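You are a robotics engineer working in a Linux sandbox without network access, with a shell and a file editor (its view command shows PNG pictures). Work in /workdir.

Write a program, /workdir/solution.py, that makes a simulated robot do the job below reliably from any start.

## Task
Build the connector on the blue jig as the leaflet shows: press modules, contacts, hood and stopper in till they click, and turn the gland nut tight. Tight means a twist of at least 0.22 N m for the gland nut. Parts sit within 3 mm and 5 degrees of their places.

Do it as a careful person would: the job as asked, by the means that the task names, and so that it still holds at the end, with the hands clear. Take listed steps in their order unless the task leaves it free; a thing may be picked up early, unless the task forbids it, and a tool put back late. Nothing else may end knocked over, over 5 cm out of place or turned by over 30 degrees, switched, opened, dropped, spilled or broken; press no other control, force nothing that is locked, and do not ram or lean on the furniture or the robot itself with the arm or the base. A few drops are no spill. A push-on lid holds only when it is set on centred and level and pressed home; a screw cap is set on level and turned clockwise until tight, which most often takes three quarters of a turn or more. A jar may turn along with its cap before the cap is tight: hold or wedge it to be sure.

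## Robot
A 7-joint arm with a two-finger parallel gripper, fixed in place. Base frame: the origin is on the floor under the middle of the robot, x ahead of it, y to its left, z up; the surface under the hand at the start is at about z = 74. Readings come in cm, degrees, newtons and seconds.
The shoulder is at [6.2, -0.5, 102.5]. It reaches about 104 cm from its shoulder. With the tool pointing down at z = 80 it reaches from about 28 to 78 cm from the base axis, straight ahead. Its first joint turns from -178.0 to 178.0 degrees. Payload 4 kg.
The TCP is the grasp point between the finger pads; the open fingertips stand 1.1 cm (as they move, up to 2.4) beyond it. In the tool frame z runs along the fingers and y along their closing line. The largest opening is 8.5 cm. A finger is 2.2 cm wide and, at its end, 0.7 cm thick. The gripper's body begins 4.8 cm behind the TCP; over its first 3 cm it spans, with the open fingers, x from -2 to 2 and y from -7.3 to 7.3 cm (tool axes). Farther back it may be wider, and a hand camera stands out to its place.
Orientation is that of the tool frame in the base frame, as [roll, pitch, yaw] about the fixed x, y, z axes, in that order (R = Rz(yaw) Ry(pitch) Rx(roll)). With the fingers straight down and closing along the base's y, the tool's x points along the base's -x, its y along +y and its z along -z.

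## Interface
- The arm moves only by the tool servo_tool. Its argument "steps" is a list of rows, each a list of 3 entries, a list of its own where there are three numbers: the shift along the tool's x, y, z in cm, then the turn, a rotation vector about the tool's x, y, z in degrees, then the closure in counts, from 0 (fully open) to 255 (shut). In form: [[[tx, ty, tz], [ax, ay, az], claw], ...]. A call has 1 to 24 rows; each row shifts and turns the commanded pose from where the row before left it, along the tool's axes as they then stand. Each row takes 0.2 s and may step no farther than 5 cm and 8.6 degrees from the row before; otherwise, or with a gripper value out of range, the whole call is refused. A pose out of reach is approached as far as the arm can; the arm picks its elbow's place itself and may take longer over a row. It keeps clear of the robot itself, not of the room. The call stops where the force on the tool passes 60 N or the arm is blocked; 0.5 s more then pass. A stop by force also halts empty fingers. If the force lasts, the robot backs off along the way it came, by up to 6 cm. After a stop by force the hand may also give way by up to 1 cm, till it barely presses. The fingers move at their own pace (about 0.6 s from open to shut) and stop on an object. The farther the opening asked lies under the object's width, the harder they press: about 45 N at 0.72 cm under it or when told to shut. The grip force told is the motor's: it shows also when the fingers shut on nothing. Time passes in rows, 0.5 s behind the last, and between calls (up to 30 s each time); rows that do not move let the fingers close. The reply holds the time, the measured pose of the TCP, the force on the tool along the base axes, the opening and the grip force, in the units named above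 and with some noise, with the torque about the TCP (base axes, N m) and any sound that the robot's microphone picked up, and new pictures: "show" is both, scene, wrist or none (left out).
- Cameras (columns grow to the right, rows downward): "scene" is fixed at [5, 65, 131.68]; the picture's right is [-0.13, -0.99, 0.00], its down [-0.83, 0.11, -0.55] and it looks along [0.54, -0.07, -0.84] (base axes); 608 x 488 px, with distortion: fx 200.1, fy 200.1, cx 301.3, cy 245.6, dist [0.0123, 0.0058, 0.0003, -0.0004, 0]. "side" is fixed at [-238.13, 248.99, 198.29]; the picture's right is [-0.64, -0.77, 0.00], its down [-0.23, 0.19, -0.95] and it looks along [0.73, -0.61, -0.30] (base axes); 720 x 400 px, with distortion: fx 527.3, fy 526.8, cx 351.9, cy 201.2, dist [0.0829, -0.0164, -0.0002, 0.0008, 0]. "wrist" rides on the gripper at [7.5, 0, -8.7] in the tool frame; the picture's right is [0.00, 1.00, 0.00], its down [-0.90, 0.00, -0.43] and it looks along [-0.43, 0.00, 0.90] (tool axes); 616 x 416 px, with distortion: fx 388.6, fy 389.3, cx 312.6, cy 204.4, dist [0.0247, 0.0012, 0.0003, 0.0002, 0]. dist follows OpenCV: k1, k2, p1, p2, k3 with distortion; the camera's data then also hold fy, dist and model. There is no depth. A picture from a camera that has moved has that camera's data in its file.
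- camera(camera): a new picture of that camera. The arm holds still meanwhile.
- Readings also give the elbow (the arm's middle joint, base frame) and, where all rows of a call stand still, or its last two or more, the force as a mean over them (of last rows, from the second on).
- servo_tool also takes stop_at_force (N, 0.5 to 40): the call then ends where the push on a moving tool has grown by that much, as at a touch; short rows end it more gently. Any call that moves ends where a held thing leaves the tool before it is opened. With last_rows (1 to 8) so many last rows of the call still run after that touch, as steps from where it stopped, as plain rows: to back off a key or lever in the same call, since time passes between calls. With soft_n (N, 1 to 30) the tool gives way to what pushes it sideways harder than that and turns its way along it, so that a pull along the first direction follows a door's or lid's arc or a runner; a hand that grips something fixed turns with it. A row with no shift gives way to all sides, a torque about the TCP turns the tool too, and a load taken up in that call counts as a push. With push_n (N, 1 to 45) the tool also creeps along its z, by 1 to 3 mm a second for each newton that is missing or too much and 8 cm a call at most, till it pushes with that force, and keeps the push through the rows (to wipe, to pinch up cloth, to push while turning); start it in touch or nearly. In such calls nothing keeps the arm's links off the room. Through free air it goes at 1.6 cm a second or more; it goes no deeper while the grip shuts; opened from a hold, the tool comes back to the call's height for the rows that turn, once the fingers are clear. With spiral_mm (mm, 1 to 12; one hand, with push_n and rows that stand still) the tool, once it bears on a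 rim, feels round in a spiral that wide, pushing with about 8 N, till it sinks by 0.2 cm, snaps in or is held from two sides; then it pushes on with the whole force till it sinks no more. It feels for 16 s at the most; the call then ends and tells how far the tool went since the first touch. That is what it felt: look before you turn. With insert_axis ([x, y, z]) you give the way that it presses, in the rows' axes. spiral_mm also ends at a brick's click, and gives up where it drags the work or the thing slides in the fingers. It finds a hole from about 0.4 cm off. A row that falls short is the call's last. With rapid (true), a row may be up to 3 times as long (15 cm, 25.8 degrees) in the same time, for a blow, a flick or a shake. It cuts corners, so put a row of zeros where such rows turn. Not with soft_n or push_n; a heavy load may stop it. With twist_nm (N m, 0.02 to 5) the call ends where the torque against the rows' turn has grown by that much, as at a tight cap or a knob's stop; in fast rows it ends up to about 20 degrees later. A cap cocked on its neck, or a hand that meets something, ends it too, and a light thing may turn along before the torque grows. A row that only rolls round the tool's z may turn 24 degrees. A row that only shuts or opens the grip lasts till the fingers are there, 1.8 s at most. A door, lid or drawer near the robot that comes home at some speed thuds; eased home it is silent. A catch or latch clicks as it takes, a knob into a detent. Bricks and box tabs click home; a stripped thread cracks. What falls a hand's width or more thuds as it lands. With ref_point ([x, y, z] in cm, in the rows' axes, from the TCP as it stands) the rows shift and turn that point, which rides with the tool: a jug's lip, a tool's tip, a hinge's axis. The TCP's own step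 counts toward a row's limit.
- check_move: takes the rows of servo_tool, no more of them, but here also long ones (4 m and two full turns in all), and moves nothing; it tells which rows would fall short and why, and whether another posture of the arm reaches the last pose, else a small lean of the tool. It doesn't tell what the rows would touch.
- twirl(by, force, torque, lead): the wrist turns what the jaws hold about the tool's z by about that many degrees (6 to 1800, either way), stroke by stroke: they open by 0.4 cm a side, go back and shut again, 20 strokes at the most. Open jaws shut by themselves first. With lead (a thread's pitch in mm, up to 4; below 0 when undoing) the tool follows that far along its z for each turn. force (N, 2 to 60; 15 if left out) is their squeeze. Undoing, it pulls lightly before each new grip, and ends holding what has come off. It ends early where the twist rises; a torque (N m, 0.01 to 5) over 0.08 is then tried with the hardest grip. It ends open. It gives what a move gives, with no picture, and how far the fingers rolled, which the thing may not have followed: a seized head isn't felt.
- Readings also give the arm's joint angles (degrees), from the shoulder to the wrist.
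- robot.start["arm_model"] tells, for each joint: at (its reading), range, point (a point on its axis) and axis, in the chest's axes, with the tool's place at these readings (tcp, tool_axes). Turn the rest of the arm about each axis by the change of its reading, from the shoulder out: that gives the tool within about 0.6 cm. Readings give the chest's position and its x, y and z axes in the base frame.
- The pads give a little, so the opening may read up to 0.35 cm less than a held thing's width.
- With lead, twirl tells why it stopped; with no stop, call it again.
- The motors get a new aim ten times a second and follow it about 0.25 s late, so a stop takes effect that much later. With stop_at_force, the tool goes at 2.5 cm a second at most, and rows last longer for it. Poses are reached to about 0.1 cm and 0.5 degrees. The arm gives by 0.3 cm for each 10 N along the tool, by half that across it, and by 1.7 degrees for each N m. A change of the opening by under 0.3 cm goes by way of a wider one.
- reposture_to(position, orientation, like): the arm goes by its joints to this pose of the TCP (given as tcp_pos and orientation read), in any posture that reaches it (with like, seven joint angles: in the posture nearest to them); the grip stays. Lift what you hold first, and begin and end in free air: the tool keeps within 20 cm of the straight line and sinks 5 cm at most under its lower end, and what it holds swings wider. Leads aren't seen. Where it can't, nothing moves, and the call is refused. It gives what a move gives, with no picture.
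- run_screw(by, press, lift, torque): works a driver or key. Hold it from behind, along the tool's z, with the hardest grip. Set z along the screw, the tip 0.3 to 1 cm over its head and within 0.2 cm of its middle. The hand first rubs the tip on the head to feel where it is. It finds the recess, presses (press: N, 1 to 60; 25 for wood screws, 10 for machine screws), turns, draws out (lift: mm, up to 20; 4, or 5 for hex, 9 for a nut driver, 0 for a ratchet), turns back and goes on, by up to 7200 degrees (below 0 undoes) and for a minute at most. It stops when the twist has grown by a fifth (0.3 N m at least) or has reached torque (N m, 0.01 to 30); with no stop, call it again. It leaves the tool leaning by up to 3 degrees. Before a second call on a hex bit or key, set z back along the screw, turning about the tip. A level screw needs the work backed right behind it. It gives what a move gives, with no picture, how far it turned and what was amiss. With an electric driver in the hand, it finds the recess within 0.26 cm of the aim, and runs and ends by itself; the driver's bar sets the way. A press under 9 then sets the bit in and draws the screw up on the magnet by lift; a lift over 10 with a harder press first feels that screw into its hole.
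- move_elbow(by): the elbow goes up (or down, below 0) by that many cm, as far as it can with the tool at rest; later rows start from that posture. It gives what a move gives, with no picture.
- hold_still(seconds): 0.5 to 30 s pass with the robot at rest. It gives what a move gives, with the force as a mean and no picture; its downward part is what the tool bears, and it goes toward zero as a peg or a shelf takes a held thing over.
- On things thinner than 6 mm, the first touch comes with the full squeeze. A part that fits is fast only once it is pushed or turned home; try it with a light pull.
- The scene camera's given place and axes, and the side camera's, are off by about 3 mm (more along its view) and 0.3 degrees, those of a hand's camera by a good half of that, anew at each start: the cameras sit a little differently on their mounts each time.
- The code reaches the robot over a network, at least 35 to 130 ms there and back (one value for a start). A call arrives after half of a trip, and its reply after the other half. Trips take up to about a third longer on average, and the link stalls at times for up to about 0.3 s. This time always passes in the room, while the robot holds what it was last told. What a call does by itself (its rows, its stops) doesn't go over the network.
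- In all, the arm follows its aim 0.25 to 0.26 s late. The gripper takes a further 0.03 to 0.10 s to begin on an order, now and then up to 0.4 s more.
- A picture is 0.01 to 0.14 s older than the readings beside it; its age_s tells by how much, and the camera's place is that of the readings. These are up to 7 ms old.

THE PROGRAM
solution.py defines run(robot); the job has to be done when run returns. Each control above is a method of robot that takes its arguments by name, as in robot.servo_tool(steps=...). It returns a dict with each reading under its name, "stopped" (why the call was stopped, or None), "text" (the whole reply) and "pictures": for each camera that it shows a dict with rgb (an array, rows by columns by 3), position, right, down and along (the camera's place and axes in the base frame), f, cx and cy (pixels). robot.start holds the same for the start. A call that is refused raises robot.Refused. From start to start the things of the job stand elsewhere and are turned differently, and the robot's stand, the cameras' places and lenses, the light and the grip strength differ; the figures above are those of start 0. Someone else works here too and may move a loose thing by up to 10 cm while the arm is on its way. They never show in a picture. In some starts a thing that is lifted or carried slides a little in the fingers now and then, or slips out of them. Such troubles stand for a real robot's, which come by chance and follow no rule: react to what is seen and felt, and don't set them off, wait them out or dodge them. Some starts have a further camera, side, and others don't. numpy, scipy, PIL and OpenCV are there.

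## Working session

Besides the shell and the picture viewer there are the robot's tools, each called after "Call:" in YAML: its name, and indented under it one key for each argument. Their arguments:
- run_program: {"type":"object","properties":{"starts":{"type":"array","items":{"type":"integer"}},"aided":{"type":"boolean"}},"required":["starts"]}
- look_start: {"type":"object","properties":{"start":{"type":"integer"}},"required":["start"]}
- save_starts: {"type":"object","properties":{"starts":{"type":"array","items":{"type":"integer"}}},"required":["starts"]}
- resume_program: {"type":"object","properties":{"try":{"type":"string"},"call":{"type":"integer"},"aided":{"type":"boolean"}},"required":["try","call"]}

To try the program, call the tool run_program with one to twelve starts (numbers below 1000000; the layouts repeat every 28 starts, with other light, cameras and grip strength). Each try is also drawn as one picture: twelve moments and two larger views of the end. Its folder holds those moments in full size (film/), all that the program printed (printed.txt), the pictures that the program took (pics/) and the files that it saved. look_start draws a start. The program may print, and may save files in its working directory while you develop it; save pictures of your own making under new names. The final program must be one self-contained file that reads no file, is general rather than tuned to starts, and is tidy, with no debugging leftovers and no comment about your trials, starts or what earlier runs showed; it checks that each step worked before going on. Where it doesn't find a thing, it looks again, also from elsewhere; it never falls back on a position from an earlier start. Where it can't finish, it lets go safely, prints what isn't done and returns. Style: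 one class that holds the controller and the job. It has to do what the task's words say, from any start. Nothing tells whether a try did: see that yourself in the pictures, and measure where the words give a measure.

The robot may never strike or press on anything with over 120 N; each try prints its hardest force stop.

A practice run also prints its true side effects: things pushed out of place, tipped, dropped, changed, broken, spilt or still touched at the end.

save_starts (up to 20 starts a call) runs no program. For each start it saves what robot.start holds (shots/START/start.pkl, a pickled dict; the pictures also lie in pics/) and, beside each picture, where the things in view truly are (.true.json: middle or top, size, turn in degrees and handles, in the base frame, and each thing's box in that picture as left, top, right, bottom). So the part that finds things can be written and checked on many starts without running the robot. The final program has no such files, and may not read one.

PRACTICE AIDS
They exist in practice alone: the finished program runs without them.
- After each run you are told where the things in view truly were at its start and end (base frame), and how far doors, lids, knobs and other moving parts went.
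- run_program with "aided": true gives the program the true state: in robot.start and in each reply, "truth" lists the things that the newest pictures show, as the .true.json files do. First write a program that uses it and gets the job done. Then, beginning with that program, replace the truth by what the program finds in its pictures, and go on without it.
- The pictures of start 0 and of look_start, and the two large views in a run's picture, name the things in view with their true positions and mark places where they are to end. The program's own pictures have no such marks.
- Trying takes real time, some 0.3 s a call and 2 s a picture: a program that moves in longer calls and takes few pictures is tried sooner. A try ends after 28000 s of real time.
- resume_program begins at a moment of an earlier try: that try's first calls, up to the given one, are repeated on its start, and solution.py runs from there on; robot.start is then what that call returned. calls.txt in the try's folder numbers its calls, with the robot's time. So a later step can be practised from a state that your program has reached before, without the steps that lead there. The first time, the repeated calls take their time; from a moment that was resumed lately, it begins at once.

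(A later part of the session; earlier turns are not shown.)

Call:
run_program:
  starts: [2,7,14,20]
  aided: true

```text
start 2: the program ran to its end; ended at 1108 s after 527 calls; force stops 0; side effects: none; picture: runs/048_start2/film.png
truly, at the start (base frame, cm): connector jig middle [30.6, 32.9, 75.4], turned 18.0 degrees; connector housing middle [72.2, 8.5, 78.1], turned -36.0 degrees; housing gasket middle [67.2, 1.6, 76.5], turned -36.0 degrees; orange module middle [29.0, 65.6, 79.0], turned -89.0 degrees; white module middle [25.0, 69.8, 79.0], turned -49.0 degrees; blue module middle [35.3, 58.1, 79.0], turned -49.0 degrees; green module middle [28.4, 55.5, 79.0], turned -135.0 degrees; connector hood middle [77.3, 15.5, 80.2], turned -36.0 degrees; gland nut middle [26.2, 60.5, 78.0], turned -49.0 degrees; connector shell rest middle [72.2, 8.5, 75.1], turned -36.0 degrees; connector leaflet middle [54.4, 40.2, 87.3], turned -45.0 degrees
truly, at the end (base frame, cm): connector jig middle [30.6, 33.0, 75.4], turned 18.0 degrees; connector housing middle [30.6, 33.0, 77.3], turned 18.0 degrees; housing gasket middle [30.6, 33.0, 78.1], turned 18.0 degrees; orange module middle [26.1, 31.5, 78.3], turned -162.0 degrees; power contact middle [32.3, 32.6, 80.6], turned -107.0 degrees; white module middle [29.1, 32.5, 78.3], turned -162.0 degrees; power contact middle [31.8, 34.3, 80.6], turned 7.0 degrees; blue module middle [32.0, 33.5, 78.3], turned -162.0 degrees; power contact middle [28.8, 33.4, 80.6], turned -172.0 degrees; power contact middle [26.4, 30.7, 80.6], turned -14.0 degrees; green module middle [35.0, 34.5, 78.3], turned -162.0 degrees; power contact middle [25.8, 32.4, 80.6], turned 122.0 degrees; power contact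 middle [29.3, 31.6, 80.6], turned -16.0 degrees; connector hood middle [77.3, 15.5, 80.2], turned -36.0 degrees; gland nut middle [25.9, 60.5, 78.0], turned -50.0 degrees; connector leaflet middle [54.6, 40.0, 87.3], turned -45.0 degrees
The connector is built.

start 7: the program ran to its end; ended at 2261 s after 843 calls; force stops 0; side effects: none; picture: runs/048_start7/film.png
truly, at the start (base frame, cm): connector jig middle [41.2, 6.3, 75.4], turned 74.0 degrees; connector housing middle [55.4, -24.5, 78.1], turned -85.0 degrees; housing gasket middle [46.9, -25.2, 76.5], turned -85.0 degrees; rubber grommet middle [52.5, 53.8, 78.0], turned -90.0 degrees; orange module middle [57.8, 43.4, 79.0], turned -90.0 degrees; power contact middle [42.1, 53.7, 76.7], turned -90.0 degrees; power contact middle [47.3, 53.7, 76.7], turned -90.0 degrees; white module middle [57.7, 53.8, 79.0], turned -90.0 degrees; power contact middle [42.2, 48.5, 76.7], turned -90.0 degrees; power contact middle [47.4, 48.5, 76.7], turned -90.0 degrees; blue module middle [57.8, 38.2, 79.0], turned -90.0 degrees; power contact middle [42.2, 43.3, 76.7], turned -90.0 degrees; power contact middle [47.4, 43.3, 76.7], turned -90.0 degrees; green module middle [57.8, 48.6, 79.0], turned -90.0 degrees; power contact middle [42.2, 38.1, 76.7], turned -90.0 degrees; power contact middle [47.4, 38.1, 76.7], turned -90.0 degrees
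truly, at the end (base frame, cm): connector jig middle [41.2, 6.3, 75.4], turned 74.0 degrees; connector housing middle [41.2, 6.3, 77.3], turned 74.0 degrees; housing gasket middle [41.2, 6.3, 78.1], turned 74.0 degrees; rubber grommet middle [52.5, 53.7, 78.0], turned -89.0 degrees; orange module middle [39.9, 1.8, 78.3], turned -106.0 degrees; power contact middle [42.1, 53.5, 76.7], turned -89.0 degrees; power contact middle [47.3, 53.6, 76.7], turned -89.0 degrees; white module middle [40.7, 4.8, 78.3], turned -106.0 degrees; power contact middle [42.5, 7.6, 80.6], turned 107.0 degrees; power contact middle [40.7, 8.1, 80.6], turned -138.0 degrees; blue module middle [41.6, 7.8, 78.3], turned -106.0 degrees; power contact middle [39.9, 5.0, 80.6], turned -171.0 degrees; power contact middle [54.8, 33.3, 74.5], turned -77.0 degrees; green module middle [42.5, 10.8, 78.3], turned -106.0 degrees; power contact middle [41.6, 4.5, 80.6], turned 127.0 degrees; power contact middle [51.9, 34.9, 74.5], turned 91.0 degrees
FAILED ('contact',)
FAILED ('contact',)
The connector is built.

start 14: the program ran to its end; ended at 1249 s after 599 calls; force stops 0; side effects: none; picture: runs/048_start14/film.png
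truly, at the start (base frame, cm): connector jig middle [39.0, 7.7, 75.4], turned -119.0 degrees; connector housing middle [44.4, -35.3, 78.1], turned -97.0 degrees; housing gasket middle [35.9, -34.2, 76.5], turned -97.0 degrees; orange module middle [48.0, 31.8, 79.0], turned -89.0 degrees; white module middle [47.8, 42.2, 79.0], turned -89.0 degrees; blue module middle [48.1, 26.6, 79.0], turned -89.0 degrees; green module middle [47.9, 37.0, 79.0], turned -89.0 degrees; power contact middle [37.7, 26.5, 76.7], turned -89.0 degrees; connector hood middle [61.8, -36.1, 78.7], turned 41.0 degrees; gland nut middle [42.7, 34.4, 78.0], turned -89.0 degrees; connector leaflet middle [61.1, 0.0, 87.3], turned -88.0 degrees
truly, at the end (base frame, cm): connector jig middle [39.0, 7.7, 75.4], turned -119.0 degrees; connector housing middle [39.0, 7.7, 77.3], turned -119.0 degrees; housing gasket middle [39.1, 7.7, 78.1], turned 60.0 degrees; orange module middle [41.3, 11.8, 78.3], turned -119.0 degrees; power contact middle [32.2, 42.0, 76.7], turned -89.0 degrees; power contact middle [37.4, 42.0, 76.7], turned -89.0 degrees; white module middle [39.8, 9.1, 78.3], turned -119.0 degrees; power contact middle [39.1, 5.9, 80.6], turned -132.0 degrees; power contact middle [37.5, 6.7, 80.6], turned 55.0 degrees; blue module middle [38.3, 6.3, 78.3], turned -119.0 degrees; power contact middle [40.6, 8.6, 80.6], turned -160.0 degrees; power contact middle [40.6, 12.3, 80.6], turned 28.0 degrees; green module middle [36.7, 3.6, 78.3], turned -119.0 degrees; power contact middle [39.0, 9.5, 80.6], turned 136.0 degrees; power contact middle [42.1, 11.4, 80.6], turned 40.0 degrees; connector hood middle [61.9, -36.1, 78.7], turned 41.0 degrees
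The connector is built.

start 20: the program ran to its end; ended at 2575 s after 1100 calls; force stops 0; side effects: cn contact7 on the floor; picture: runs/048_start20/film.png
truly, at the start (base frame, cm): connector jig middle [22.5, 28.8, 75.4], turned 134.0 degrees; connector housing middle [53.3, 11.9, 78.1], turned -48.0 degrees; housing gasket middle [46.9, 6.1, 76.5], turned -48.0 degrees; rubber grommet middle [3.4, 71.6, 78.0], turned -43.0 degrees; orange module middle [14.5, 68.3, 79.0], turned -43.0 degrees; power contact middle [-3.7, 64.0, 76.7], turned -43.0 degrees; power contact middle [-0.2, 67.8, 76.7], turned -43.0 degrees; white module middle [6.9, 75.4, 79.0], turned -43.0 degrees; power contact middle [0.1, 60.5, 76.7], turned -43.0 degrees; power contact middle [3.6, 64.3, 76.7], turned -43.0 degrees; blue module middle [15.3, 60.3, 79.0], turned 42.0 degrees; power contact middle [3.9, 56.9, 76.7], turned -43.0 degrees; power contact middle [7.4, 60.7, 76.7], turned -43.0 degrees; green module middle [10.7, 71.8, 79.0], turned -43.0 degrees; power contact middle [7.6, 53.4, 76.7], turned -43.0 degrees; power contact middle [11.2, 57.1, 76.7], turned -43.0 degrees
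truly, at the end (base frame, cm): connector jig middle [22.5, 28.8, 75.4], turned 134.0 degrees; connector housing middle [22.5, 28.8, 77.3], turned 134.0 degrees; housing gasket middle [22.5, 28.8, 78.1], turned 134.0 degrees; rubber grommet middle [3.4, 71.6, 78.0], turned -43.0 degrees; orange module middle [25.8, 25.5, 78.3], turned -46.0 degrees; power contact middle [-3.7, 64.0, 76.7], turned -43.0 degrees; power contact middle [-0.2, 67.8, 76.7], turned -43.0 degrees; white module middle [23.6, 27.7, 78.3], turned -46.0 degrees; power contact middle [20.7, 29.3, 80.6], turned 55.0 degrees; power contact middle [24.2, 28.3, 80.6], turned -71.0 degrees; blue module middle [21.4, 30.0, 78.3], turned 134.0 degrees; power contact middle [22.0, 30.6, 80.6], turned -103.0 degrees; green module middle [19.2, 32.2, 78.3], turned -46.0 degrees; power contact middle [22.9, 27.1, 80.6], turned -148.0 degrees; power contact middle [25.7, -8.3, 0.5], turned 137.0 degrees; connector hood middle [64.6, 25.6, 78.7], turned -5.0 degrees
FAILED ('contact',)
FAILED ('contact',)
The connector is built.
```

```bash
cd /workdir && ls && wc -l src/*.py && cat build.sh && cat ts.sh && ls runs | tail -8
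```

```text
base.py
build.sh
chk.py
dev.py
dev_a.py
dev_d.py
dev_g.py
dev_gp.py
dev_h.py
dev_id.py
dev_n.py
dev_np.py
dev_p.py
dev_probe.py
dev_s.py
dev_survey.py
dev_w.py
e.py
e1.py
e2.py
e3.py
e4.py
e5.py
e6.py
e7.py
ed.py
final_tail.py
final_v1.py
final_v2.py
final_v3.py
g46.py
gy.py
kin.py
last.py
lib.py
m1.png
m2.png
m_111.png
m_116.png
m_118.png
m_127.png
mont.py
off.py
pics
resume.txt
rp.py
runs
s80.sh
shots
show.py
solution.py
src
src_028
src_029
src_030
src_033
src_036
src_038
src_040
src_043
start0
t1.py
t10.py
t11.py
t12.py
t13.py
t14.py
t15.py
t16.py
t17.py
t18.py
t19.py
t2.py
t20.py
t21.py
t22.py
t23.py
t24.py
t25.py
t26.py
t27.py
t28.py
t29.py
t3.py
t30.py
t31.py
t32.py
t33.py
t34.py
t35.py
t36.py
t37.py
t38.py
t39.py
t4.py
t40.py
t41.py
t42.py
t43.py
t44.py
t45.py
t46.py
t47.py
t48.py
t49.py
t5.py
t50.py
t51.py
t6.py
t60.py
t61.py
t62.py
t63.py
t64.py
t65.py
t66.py
t67.py
t68.py
t69.py
t7.py
t70.py
t71.py
t72.py
t73.py
t74.py
t75.py
t76.py
t77.py
t78.py
t79.py
t8.py
t80.py
t81.py
t82.py
t83.py
t84.py
t85.py
t86.py
t87.py
t88.py
t89.py
t9.py
t90.py
t91.py
t92.py
tmp
tq.sh
tr.sh
ts.sh
vis0.py
x0.py
   355 src/p0_head.py
   480 src/p1_see.py
   301 src/p2_move.py
   798 src/p3_job.py
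  1934 total
#!/bin/bash
# build.sh [dev tail file]
cd /workdir; cat src/p0_head.py src/p1_see.py src/p2_move.py $(ls src/p3_job.py 2>/dev/null) > lib.py; cat lib.py $1 > solution.py
#!/bin/bash
# short story
grep 'INJECT\|TROUBLE\| plan \|put down\|inserted\|pressed\|FAILED\| pic ' runs/$1/trace.txt | sed -n "/$2/,\$p" | grep -v 'injected\|lean 0 roll 0 tight 0' | awk '/ pic /{p=$2;next} /INJECT/{printf "\n%s %s %s %s %s:",$1,$2,$3,$4,$5;next} / plan /{s=$0; sub(/.*\(/,"(",s); sub(/ cost.*/,"",s); sub(/yaw [0-9]* /,"",s); gsub(/lean /,"l",s); gsub(/roll /,"r",s); gsub(/tight /,"t",s); gsub(/slant /,"s",s); sub(/, [^)]*\)/,")",s); printf " %s",s;next} /put down/{printf " down";next} /inserted/{printf " in%s",$3;next} /pressed/{printf " pr%s%s",$3,substr($5,1,1);next} /FAILED/{printf " FAILED";next} {s=$0; sub(/ TROUBLE (the )?/,"",s); printf " [%s]!%s",p,substr(s,1,24)}'; echo
047_start14
047_start2
047_start22
047_start7
048_start14
048_start2
048_start20
048_start7
```

```bash
cd /workdir && grep -h 'UNTWIST\|FLIP\|shoved' runs/048_*/trace.txt | cut -c1-200 | head -60
```

```text
 UNTWIST [-46, 39, -94, 82, 39, 99, 139] hops 1 True held False None
 FLIP True [11.0, -4.6, -1.6, 96.2, -165.4, -50.6, -164.7]
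 UNTWIST [11, -5, -2, 96, -165, -51, -165] hops 1 True held False None
 UNTWIST [30, -5, -2, 97, 0, 50, 0] hops 5 False held True None
 FLIP False [29.8, -4.7, -2.4, 96.6, -65.1, 9.8, -66.9]
 UNTWIST [-30, 47, -93, 93, 50, 46, -8] hops 1 True held False None
 FLIP True [45.8, -4.4, -6.3, 96.2, -153.6, -50.1, -163.5]
 UNTWIST [46, -4, -6, 96, -154, -50, -163] hops 1 True held False None
 UNTWIST [70, 69, -74, 2, 88, 117, 65] hops 1 False held True None
 UNTWIST [58, -5, -2, 97, -1, 50, 1] hops 5 False held True None
 FLIP False [57.3, -4.7, -2.2, 97.0, -65.2, 9.7, -61.3]
 FLIP True [57.8, -4.6, -1.3, 96.5, 151.7, -50.6, 166.0]
 UNTWIST [58, -5, -1, 96, 152, -50, 166] hops 1 True held False None
 UNTWIST [64, -5, 4, 97, 1, 50, 0] hops 5 False held True None
 FLIP False [61.1, -4.8, 1.2, 96.4, 56.9, 9.9, 67.8]
 UNTWIST [-77, 16, -138, 127, -29, 25, 72] hops 1 True held False None
 TROUBLE shoved 2.6 cpu23
 UNTWIST [-96, 13, -151, 126, -40, 30, 84] hops 1 True held False None
 TROUBLE shoved 0.0 cpu20
 TROUBLE shoved 0.0 cpu36
 TROUBLE shoved 2.4 cpu34
 TROUBLE shoved 0.0 cpu26
 UNTWIST [146, 42, 122, 106, -31, 69, 2] hops 1 True held False None
 UNTWIST [123, 40, 119, 96, -35, 103, 154] hops 1 True held False None
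 UNTWIST [-5, 46, -104, 104, 35, 48, -25] hops 1 True held False None
 FLIP True [8.6, -4.8, -1.0, 96.6, -165.1, -50.2, -120.9]
 UNTWIST [9, -5, -1, 97, -165, -50, -121] hops 1 True held False None
 UNTWIST [39, 65, -12, 2, 19, 118, 54] hops 1 False held True None
 UNTWIST [33, -5, -3, 96, -1, 50, 1] hops 5 False held True None
 FLIP False [33.1, -4.6, -2.9, 96.3, -66.0, 10.5, -57.5]
 UNTWIST [57, 7, 43, 102, 142, -53, -175] hops 1 True held False None
 UNTWIST [56, 7, 41, 101, 142, -53, -176] hops 1 True held False None
 TROUBLE shoved 1.6 cpu22
 TROUBLE shoved 2.6 cpu14
 TROUBLE shoved 0.0 cpu18
 TROUBLE shoved 2.6 cpu16
 TROUBLE shoved 0.0 cpu27
 TROUBLE shoved 0.0 cpu23
 UNTWIST [55, 8, 41, 100, 142, -53, -176] hops 1 True held False None
 TROUBLE shoved 0.0 cpu24
 TROUBLE shoved 0.0 cpu26
 TROUBLE shoved 0.0 cpu27
 UNTWIST [48, 10, 33, 98, 141, -53, -175] hops 1 True held False None
 TROUBLE shoved 0.0 cpu26
 UNTWIST [61, 8, 46, 100, 141, -54, -176] hops 1 True held False None
 TROUBLE shoved 0.0 cpu26
 TROUBLE shoved 1.9 cpu33
 UNTWIST [90, 2, 6, 111, -132, -59, 129] hops 1 True held False None
 UNTWIST [89, 5, 5, 107, -133, -57, 131] hops 1 True held False None
 UNTWIST [90, 5, 8, 108, -133, -57, 132] hops 1 True held False None
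```

```bash
cd /workdir && cp final_v3.py solution.py && ./ts.sh 048_start7 INJECT; ./ts.sh 048_start20 INJECT
```

```text
INJECT contact 5 by block: [37]!no way to hold the conta [43]!shoved 1.6 cpu22 [43]!no way to hold the conta [49]!shoved 2.6 cpu14 [49]!no way to hold the conta [55]!shoved 0.0 cpu18 [55]!no way to hold the conta [61]!shoved 2.6 cpu16 [61]!no way to hold the conta [67]!shoved 0.0 cpu27 [67]!no way to hold the conta FAILED
INJECT contact 4 by block: [74]!no way to hold the conta [80]!shoved 0.0 cpu23 [80]!no way to hold the conta [86]!shoved 0.0 cpu24 [86]!no way to hold the conta [92]!shoved 0.0 cpu26 [92]!no way to hold the conta [98]!shoved 0.0 cpu27 [98]!no way to hold the conta [104]!shoved 0.0 cpu26 [104]!no way to hold the conta FAILED
INJECT contact 0 by jig: [116]!no way to hold the conta [122]!shoved 0.0 cpu26 [122]!no way to hold the conta [128]!shoved 1.9 cpu33 [128]!no way to hold the conta (1.0) l-108 r0 t0 s23 down (1.0) l-45 r0 t0 s45 in1.13 pr0.04T
INJECT contact 1 by block: (1.0) l-90 r0 t0 s0 down (1.0) l-45 r0 t0 s45 (1.0) l36 r0 t0 s54 in0.44 pr0.03T
INJECT contact 2 by block: (1.0) l-45 r0 t0 s45 in0.16 pr0.04T
INJECT contact 6 by block: (4.4) l0 r0 t1 s0 down (1.0) l45 r0 t0 s45 in0.29 pr0.04T [209]!None

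INJECT contact 5 by block: (4.4) l0 r0 t1 s15 [38]!fingers did not shut on  (4.4) l0 r0 t1 s15 (4.4) l0 r0 t1 s15 [52]!fingers did not shut on  [57]!no way to hold the conta [63]!shoved 2.6 cpu23 [63]!no way to hold the conta (4.4) l0 r0 t1 s30 [68]!fingers did not shut on  [73]!shoved 0.0 cpu20 [73]!no way to hold the conta [78]!shoved 0.0 cpu36 [78]!no way to hold the conta [83]!shoved 2.4 cpu34 [83]!no way to hold the conta [88]!shoved 0.0 cpu26 [88]!no way to hold the conta FAILED
INJECT contact 4 by block: (4.4) l0 r0 t1 s0 down (1.0) l-45 r0 t0 s43 [105]!contact 4 has left the f [120]!contact 4 is not to be f [134]!contact 4 is not to be f FAILED (1.0) l-8 r0 t0 s8
INJECT contact 6 by block: (1.0) l-90 r0 t1 s5 down (1.0) l-45 r0 t0 s45 in-0.03 pr-1.23F pr-1.23F [151]!contact 6 is not home (1.0) l-99 r0 t0 s9 down (1.0) l-45 r0 t0 s45 in0.20 pr0.00T (1.0) l16 r0 t0 s16
INJECT contact 0 by block: (1.0) l-45 r18 t0 s43 [176]!stopped on the way: stop (1.0) l-90 r0 t0 s0 down (1.0) l-45 r0 t0 s45 in0.28 pr-1.18F pr-1.29F [192]!contact 0 is not home (0.54) l90 r0 t1 s0 down (1.0) l-54 r0 t0 s36 in1.22 pr-1.30F pr-1.23F [209]!contact 0 is not home (1.0) l-90 r0 t0 s0 down (1.0) l-45 r0 t0 s45 in0.27 pr0.02T
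INJECT contact 1 by jig: (1.0) l-90 r0 t0 s0 down (1.0) l-45 r0 t0 s45 in0.22 pr0.00T
INJECT contact 2 by block: (1.0) l99 r0 t0 s9 down (1.0) l-45 r0 t0 s38 [263]!stopped on the way: stop (1.0) l-90 r0 t0 s0 down (1.0) l-45 r0 t0 s45 in0.23 pr0.00T [279]!None
```

```bash
cd /workdir && cat src/p2_move.py
```

```text
    # ---------------------------------------------------------------- the arm

    def take(self, reply):
        """Notes down a reply's readings."""
        self.reading = reply
        self.tool = shift(*reply["tcp_pos"])
        self.tool[:3, :3] = Rotation.from_euler("xyz", reply["orientation"], degrees=True).as_matrix()
        self.clicked |= any(word in str(reply.get("heard")) for word in ("snap", "click"))
        return reply

    def forward(self, joints):
        """The tool's pose at these joint angles, with a point on each joint's axis and the axes."""
        pose, points, axes = self.chest, [], []
        for angle, at, point, axis in zip(joints, self.arm["at"], self.arm["point"], self.arm["axis"]):
            point, axis = np.array(point), np.array(axis)
            points.append(carry(pose, point))
            axes.append(pose[:3, :3] @ axis)
            link = turn(*axis * (angle - at))
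            link[:3, 3] = point - link[:3, :3] @ point
            pose = pose @ link
        tool = shift(*self.arm["tcp"])
        tool[:3, :3] = np.array(self.arm["tool_axes"]).T
        return pose @ tool, np.array(points), np.array(axes)

    def azimuth(self, point):
        return heading(point - self.shoulder)

    def solve(self, pose, strict=True):
        """Joint angles with the elbow up for a pose; None where it is too near the arm's limits."""
        _, points, _ = self.forward(self.arm["at"])
        wrist = carry(pose, -UP * np.linalg.norm(points[5] - carry(self.chest, np.array(self.arm["tcp"]))))
        stretch = np.linalg.norm(points[3] - points[1]) + np.linalg.norm(points[5] - points[3])
        span = np.linalg.norm(wrist - points[1])
        if strict and (span > stretch - 1.0 or np.linalg.norm((wrist - self.shoulder)[:2]) < 17):
            return None
        swing = self.azimuth(wrist)
        joints = np.array([swing, 25, 0, 85, 0, 60, wrap(heading(pose[:3, 1]) + 90 - swing)])
        moving = [0, 1, 3, 4, 5, 6]
        for _ in range(40):
            tool, points, axes = self.forward(joints)
            error = np.r_[pose[:3, 3] - tool[:3, 3], 30 * cv2.Rodrigues((pose @ inverse(tool))[:3, :3])[0].ravel()]
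            if np.linalg.norm(error) < 0.05:
                break
            slopes = np.r_[np.cross(axes, tool[:3, 3] - points).T, 30 * axes.T][:, moving]
            step = np.degrees(np.linalg.solve(slopes.T @ slopes + np.eye(6), slopes.T @ error))
            joints[moving] += step * min(1, 25 / np.abs(step).max())
        joints[6] = wrap(joints[6])
        low, high = np.array(self.arm["range"]).T
        fits = np.all((joints > low + 6) & (joints < high - 6)) and abs(joints[6]) < 162 and joints[5] > 15
        return joints if not strict or (fits and np.linalg.norm(error) < 0.2) else None

    def send(self, poses, **options):
        """Runs the tool through poses, one row each. Returns why it stopped, if it did."""
        rows, last = [], self.tool
        for pose in poses:
            step = inverse(last) @ pose
            rows.append([step[:3, 3].round(4).tolist(), turn_of(step).round(4).tolist(), self.claw])
            last = pose
        for first in range(0, len(rows), 24):
            if self.take(self.robot.servo_tool(steps=rows[first:first + 24], **options))["stopped"]:
                break
        return self.reading["stopped"]

    def line(self, goal, pace=2.0, **options):
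        """A straight move of pace cm a row."""
        start = self.tool
        spin = turn_of(inverse(start) @ goal)
        count = int(max(apart(start, goal) / pace, np.linalg.norm(spin) / 7)) + 1
        way = goal[:3, 3] - start[:3, 3]
        poses = [shift(*way * t) @ start @ turn(*spin * t) for t in np.arange(1, count + 1) / count]
        return self.send(poses, **options)

    def sink(self, goal, heights, point=(0, 0, 2), slack=0.08, way=UP):
        """Comes in by way of these heights over a pose, and makes up for the sideways miss of a point on the tool."""
        for height in heights:
            if self.line(shift(*height * way) @ goal, 0.5, stop_at_force=8):
                return
        for _ in range(2):
            miss = carry(goal, np.array(point)) - carry(self.tool, np.array(point))
            miss -= (miss @ way) * way
            if np.linalg.norm(miss) < slack:
                break
            self.line(shift(*0.6 * miss) @ self.tool)

    def over(self, goal, way=UP):
        return (self.tool - goal)[:3, 3] @ way

    def lower(self, goal, short, force, pace, way=UP):
        """Straight on till the tool is that short of a pose, or the push has grown to a force. Returns if it has."""
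        return bool(self.line(shift(*(short - self.over(goal, way)) * way) @ self.tool, pace, stop_at_force=force))

    def lift(self, height):
        if self.line(shift(z=height) @ self.tool, 1.2):
            raise Trouble("stopped on the way up: " + self.reading["stopped"])

    def open_to(self, opening, move=True):
        self.claw = round(np.interp(opening, (0, 1.0, 1.8, 3.55, 5.21, 6.85, 8.5), (255, 225, 200, 150, 100, 50, 0)))
        if move:
            self.send([self.tool])

    # ---------------------------------------------------------------- keeping clear

    def hand_points(self, opening, load=None):
        """Balls (x, y, z, radius) in the tool frame that stand for the hand and the part it carries."""
        tip, half = fingertip(opening), opening / 2
        balls = []
        for sign in (-1, 1):
            for back, across, out, radius in ((0.25, 0.85, 0.25, 0.25), (0.25, 0.85, 0.5, 0.25),
                                              *((h, 0.75, 0.35, 0.35) for h in (0.9, 1.6, 2.3, 3.0)),
                                              *((h, 0.5, 0.85, 0.45) for h in (1.1, 1.8, 2.5, 3.2)),
                                              (3.9, 0.8, 1.4, 0.6), (4.5, 1.35, 0.7, 0.6), (5.1, 0.8, 2.55, 0.65),
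                                              (5.6, 1.35, 0.6, 0.6), (6.3, 0.8, 2.5, 0.65), (7.5, 0.8, 2.4, 0.8)):
                balls += [(x, sign * (half + out), tip - back, radius) for x in (-across, 0, across)]
        balls += [(x, y, -6.3, 1.3) for x in (-0.8, 0.8) for y in (-2.5, 0, 2.5)]
        balls += [(0, y, -8.5, 2.0) for y in (-4.6, 4.6)]
        balls += [(0, 0, z, 4.2) for z in (-10.5, -13, -15, -17, -20, -23, -27)] + [(0, 0, -31, 5.5)]
        balls += [(8.2, y, -9.7, 2.4) for y in (-0.6, 0.6)] + [(5, 0, -11.5, 1.8)]
        balls += [(5.6, y, -15.3, 2.4) for y in (-3, 0, 3)]
        balls += [(-4.5, y, z, 1.6) for y in (-1, 1) for z in (-9.1, -11.4)]
        if load:
            balls += [(*point, 0) for point in carry(load.grip, skin(load.kind))]
        return np.array(balls)

    def clearance(self, poses, opening, without=(), load=None, margin=0.6):
        """The least gap between the hand at these poses and anything known; the leaflet is given a margin."""
        balls = self.hand_points(opening, load)
        points = np.array([carry(pose, balls[:, :3]) for pose in poses])
        gaps = np.minimum(self.gap(self.room + self.bodies([*without, "leaflet"]), points, 10.0),
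                          self.gap(self.bodies(set(self.things) - {"leaflet"}), points, 10.0) - margin)
        return np.min(gaps - balls[:, 3])

    def joint_path(self, start, goal):
        """Poses along the joints' straight way between two poses, easing in and out."""
        first, last = self.solve(start, strict=False), self.solve(goal, strict=False)
        dense = [self.forward(first + (last - first) * t)[0] for t in np.linspace(0, 1, 13)]
        rows = max(max(apart(a, b) / 4.2, np.linalg.norm(turn_of(inverse(a) @ b)) / 7.5)
                   for a, b in zip(dense, dense[1:])) * 12
        pace = np.ones(int(rows) + 3)
        pace[[0, -1]] = 0.4
        return [self.forward(first + (last - first) * t)[0] for t in (np.cumsum(pace) / pace.sum())[:-1]] + [goal]

    def height(self, pose):
        """How far the lowest point of the hand and its load is over the table."""
        balls = self.hand_points(self.reading["grip_width"], self.held)
        return np.min(carry(pose, balls[:, :3])[:, 2] - balls[:, 3]) - self.table_z

    def raised(self, pose, rise, pull=0.0, aside=0.0):
        """The pose lifted, set aside, and drawn in by pull or by what the arm's reach asks."""
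        outward = unit((pose[:3, 3] - self.shoulder) * (1, 1, 0))
        lifted = shift(*max(rise, 0) * UP + aside * np.cross(UP, outward)) @ pose
        for way in sorted(range(-30, 16, 2), key=lambda way: abs(way + pull)):
            if self.solve(shift(*outward * way) @ lifted) is not None:
                return shift(*outward * way) @ lifted
        return pose

    def route(self, goal):
        """Poses on a way to a goal that keeps clear of everything known, and low if it can."""
        opening = self.reading["grip_width"] if self.held else max(self.reading["grip_width"], 8.5 - self.claw / 31)
        ends = [self.tool, goal]
        need = min(self.clearance(ends, opening, load=self.held) - 0.2, 1.5)
        detours = list(product(((0, 0), (10, 0), (-10, 0), (0, 10), (0, -10)),
                               ((0, 0), (10, 0), (0, 10), (10, 10), (20, 0), (0, 20), (20, 20))))
        ways = [*product(detours, (12, 18)), *product(detours[::3], (30,))]
        if np.linalg.norm((goal - self.tool)[:2, 3]) < 13:
            ways.insert(0, (((), ()), 0))
        best = None
        for (asides, pulls), height in ways:
            stops = [self.raised(end, height - self.height(end), pull, aside)
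                     for end, pull, aside in zip(ends, pulls, asides)]
            poses = [pose for a, b in zip([self.tool] + stops, stops + [goal]) if np.abs(a - b).max() > 1e-3
                     for pose in self.joint_path(a, b)]
            if not poses:
                return []
            middle = [pose for pose in poses if min(apart(pose, end) for end in ends) > 7]
            spare = self.clearance(poses, opening, load=self.held) - need
            if middle:
                spare = min(spare, self.clearance(middle, opening, load=self.held) / 3 - 1)
            if best is None or spare > best[0]:
                best = spare, poses
            if spare >= 0:
                break
        if best[0] < -0.7:
            raise Trouble("no clear way")
        return best[1]

    def travel(self, goal):
        """Goes to a pose in free air. An arm that gets twisted is set right, and goes there once more."""
        for _ in range(2):
            if self.is_twisted():
                self.perch(self.rise())
            poses = self.route(goal)
            if poses and self.send(poses) or 0.6 < apart(self.tool, goal) < 2 and self.line(goal, stop_at_force=10):
                raise Trouble("stopped on the way: " + self.reading["stopped"])
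            self.mind_elbow()
            if apart(self.tool, goal) < 2 and not self.is_twisted():
                break
        if apart(self.tool, goal) > 2:
            raise Trouble("the hand does not get to where it should be")

    def is_twisted(self):
        """Whether the wrist has flipped over, or the arm is otherwise far from its usual posture."""
        joints = np.array(self.reading["joint angles"])
        return joints[5] < 0 or np.abs(joints - self.solve(self.tool, strict=False)).max() > 80

    def rise(self):
        """Draws the hand up high. Returns the nearest azimuth at which it may go higher still."""
        azimuth = min(self.azimuth(self.tool[:3, 3]), MAST_AZIMUTH)
        level = self.table_z + (36 if azimuth < MAST_AZIMUTH else 24)
        self.line(shift(z=max(0, level - self.tool[2, 3])) @ self.tool, 3)
        return azimuth

    def swing(self, postures):
        """Goes through postures by the joints. Returns whether the arm could."""
        for joints in postures:
            pose = self.forward(joints)[0]
            angles = Rotation.from_matrix(pose[:3, :3]).as_euler("xyz", degrees=True)
            try:
                self.take(self.robot.reposture_to(position=pose[:3, 3].tolist(), orientation=angles.tolist(),
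                                                  like=joints.tolist()))
            except self.robot.Refused:
                return False
        return True

    def perch(self, azimuth):
        """Takes the raised arm to its usual posture, high over the table: in one swing, in several, or by rows."""
        pose = shift(*self.shoulder[:2], self.table_z + 45) @ turn(z=azimuth) @ shift(x=47) @ turn(y=-38) @ DOWN
        way = np.linspace(self.reading["joint angles"], self.solve(pose, strict=False), 21)
        if not self.swing(way[-1:]):
            room = self.clearance([self.forward(joints)[0] for joints in way], 8.5, load=self.held)
            if not ("leaflet" in self.things and room > 3 and self.swing(way[4::4])):
                self.send(self.route(pose))

    def mind_elbow(self):
        """Raises the elbow where it has strayed to the side."""
        ideal = self.forward(self.solve(self.tool, strict=False))[1][3]
        if np.linalg.norm(ideal - self.reading["elbow"]) > 12:
            self.take(self.robot.move_elbow(by=float(min(ideal[2] - self.reading["elbow"][2] + 0.5, 35))))

    # ---------------------------------------------------------------- taking stock

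    def overlook(self, azimuth):
        self.perch(azimuth)
        return self.snap()

    def table_points(self, view):
        """Points at the table's height that show its colour."""
        line = np.arange(-100, 100, 0.5)
        points = np.stack(np.meshgrid(line, line, [self.table_z]), -1).reshape(-1, 3) + (*self.shoulder[:2], 0)
        mask = cv2.morphologyEx(np.uint8(self.shade(view, "table")), cv2.MORPH_OPEN, np.ones((7, 7))) > 0
        return points[self.lookup(mask & view.free, self.project(view, points))]

    def sweep(self):
        """Sweeps the camera along the table from high up."""
        start = self.rise()
        views = [self.overlook(start)]
        if self.table is None:
            self.set_balance(views, "yellow")
        points = self.table_points(views[0])
        if len(points) < 200:
            raise Trouble("no table under the hand")
        for way, limit in ((1, MAST_AZIMUTH), (-1, -120)):
            azimuth = start
            while way * (limit - azimuth) > 6:
                beyond = way * wrap(heading((points - self.shoulder).T) - azimuth)
                if np.sum(beyond > 19) < 20:
                    break
                azimuth += way * min(25, abs(limit - azimuth))
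                views.append(self.overlook(azimuth))
                points = np.r_[points, self.table_points(views[-1])]
        if self.table is None:
            self.set_balance(views, "table")
            self.note_table(points)
        return views

    def set_balance(self, views, colour):
        """Takes the colour cast out of the pictures, by the table's colour."""
        tint = np.median(np.concatenate([view.image[self.shade(view, colour)] for view in views]), axis=0)
        self.balance = TABLE_TINT * tint[0] / tint
        for view in views:
            view.shades = {}

    def note_table(self, points):
        middle, size, angle = cv2.minAreaRect(points[:, :2].astype(np.float32))
        angle += 90 * (size[0] > size[1])
        away = self.azimuth(np.r_[middle, 0])
        self.table = shift(*middle, self.table_z) @ turn(z=away + wrap(angle - away, 180))
        self.table_size = np.sort(size)
        self.note_room()

    def note_room(self):
        """Notes down the table and the walls behind and beside it. The back wall is taken to stand at the table's
        edge, but for a recess where a part overhangs that edge."""
        depth, half = self.table_size / 2
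        points = np.concatenate([[(depth + 0.5, 0, 0)]] + [
            carry(inverse(self.table) @ thing.pose, skin(thing.kind))
            for name, thing in self.things.items() if sort_of(name) in FITTINGS])
        back, _, sill = points[points[:, 0] >= depth + 0.5].max(0) + (0, 0, LIFT + 3)
        self.room = [(self.table, [box(depth, half, -5, 0), box(10, 150, -70, 31, min(back, depth + 2.5) + 10),
                                   box(10, 150, sill, 31, depth + 10.5), box(10, 150, -70, 200, depth + 21),
                                   box(150, 10, -70, 200, y=-half - 18.5)])]
```

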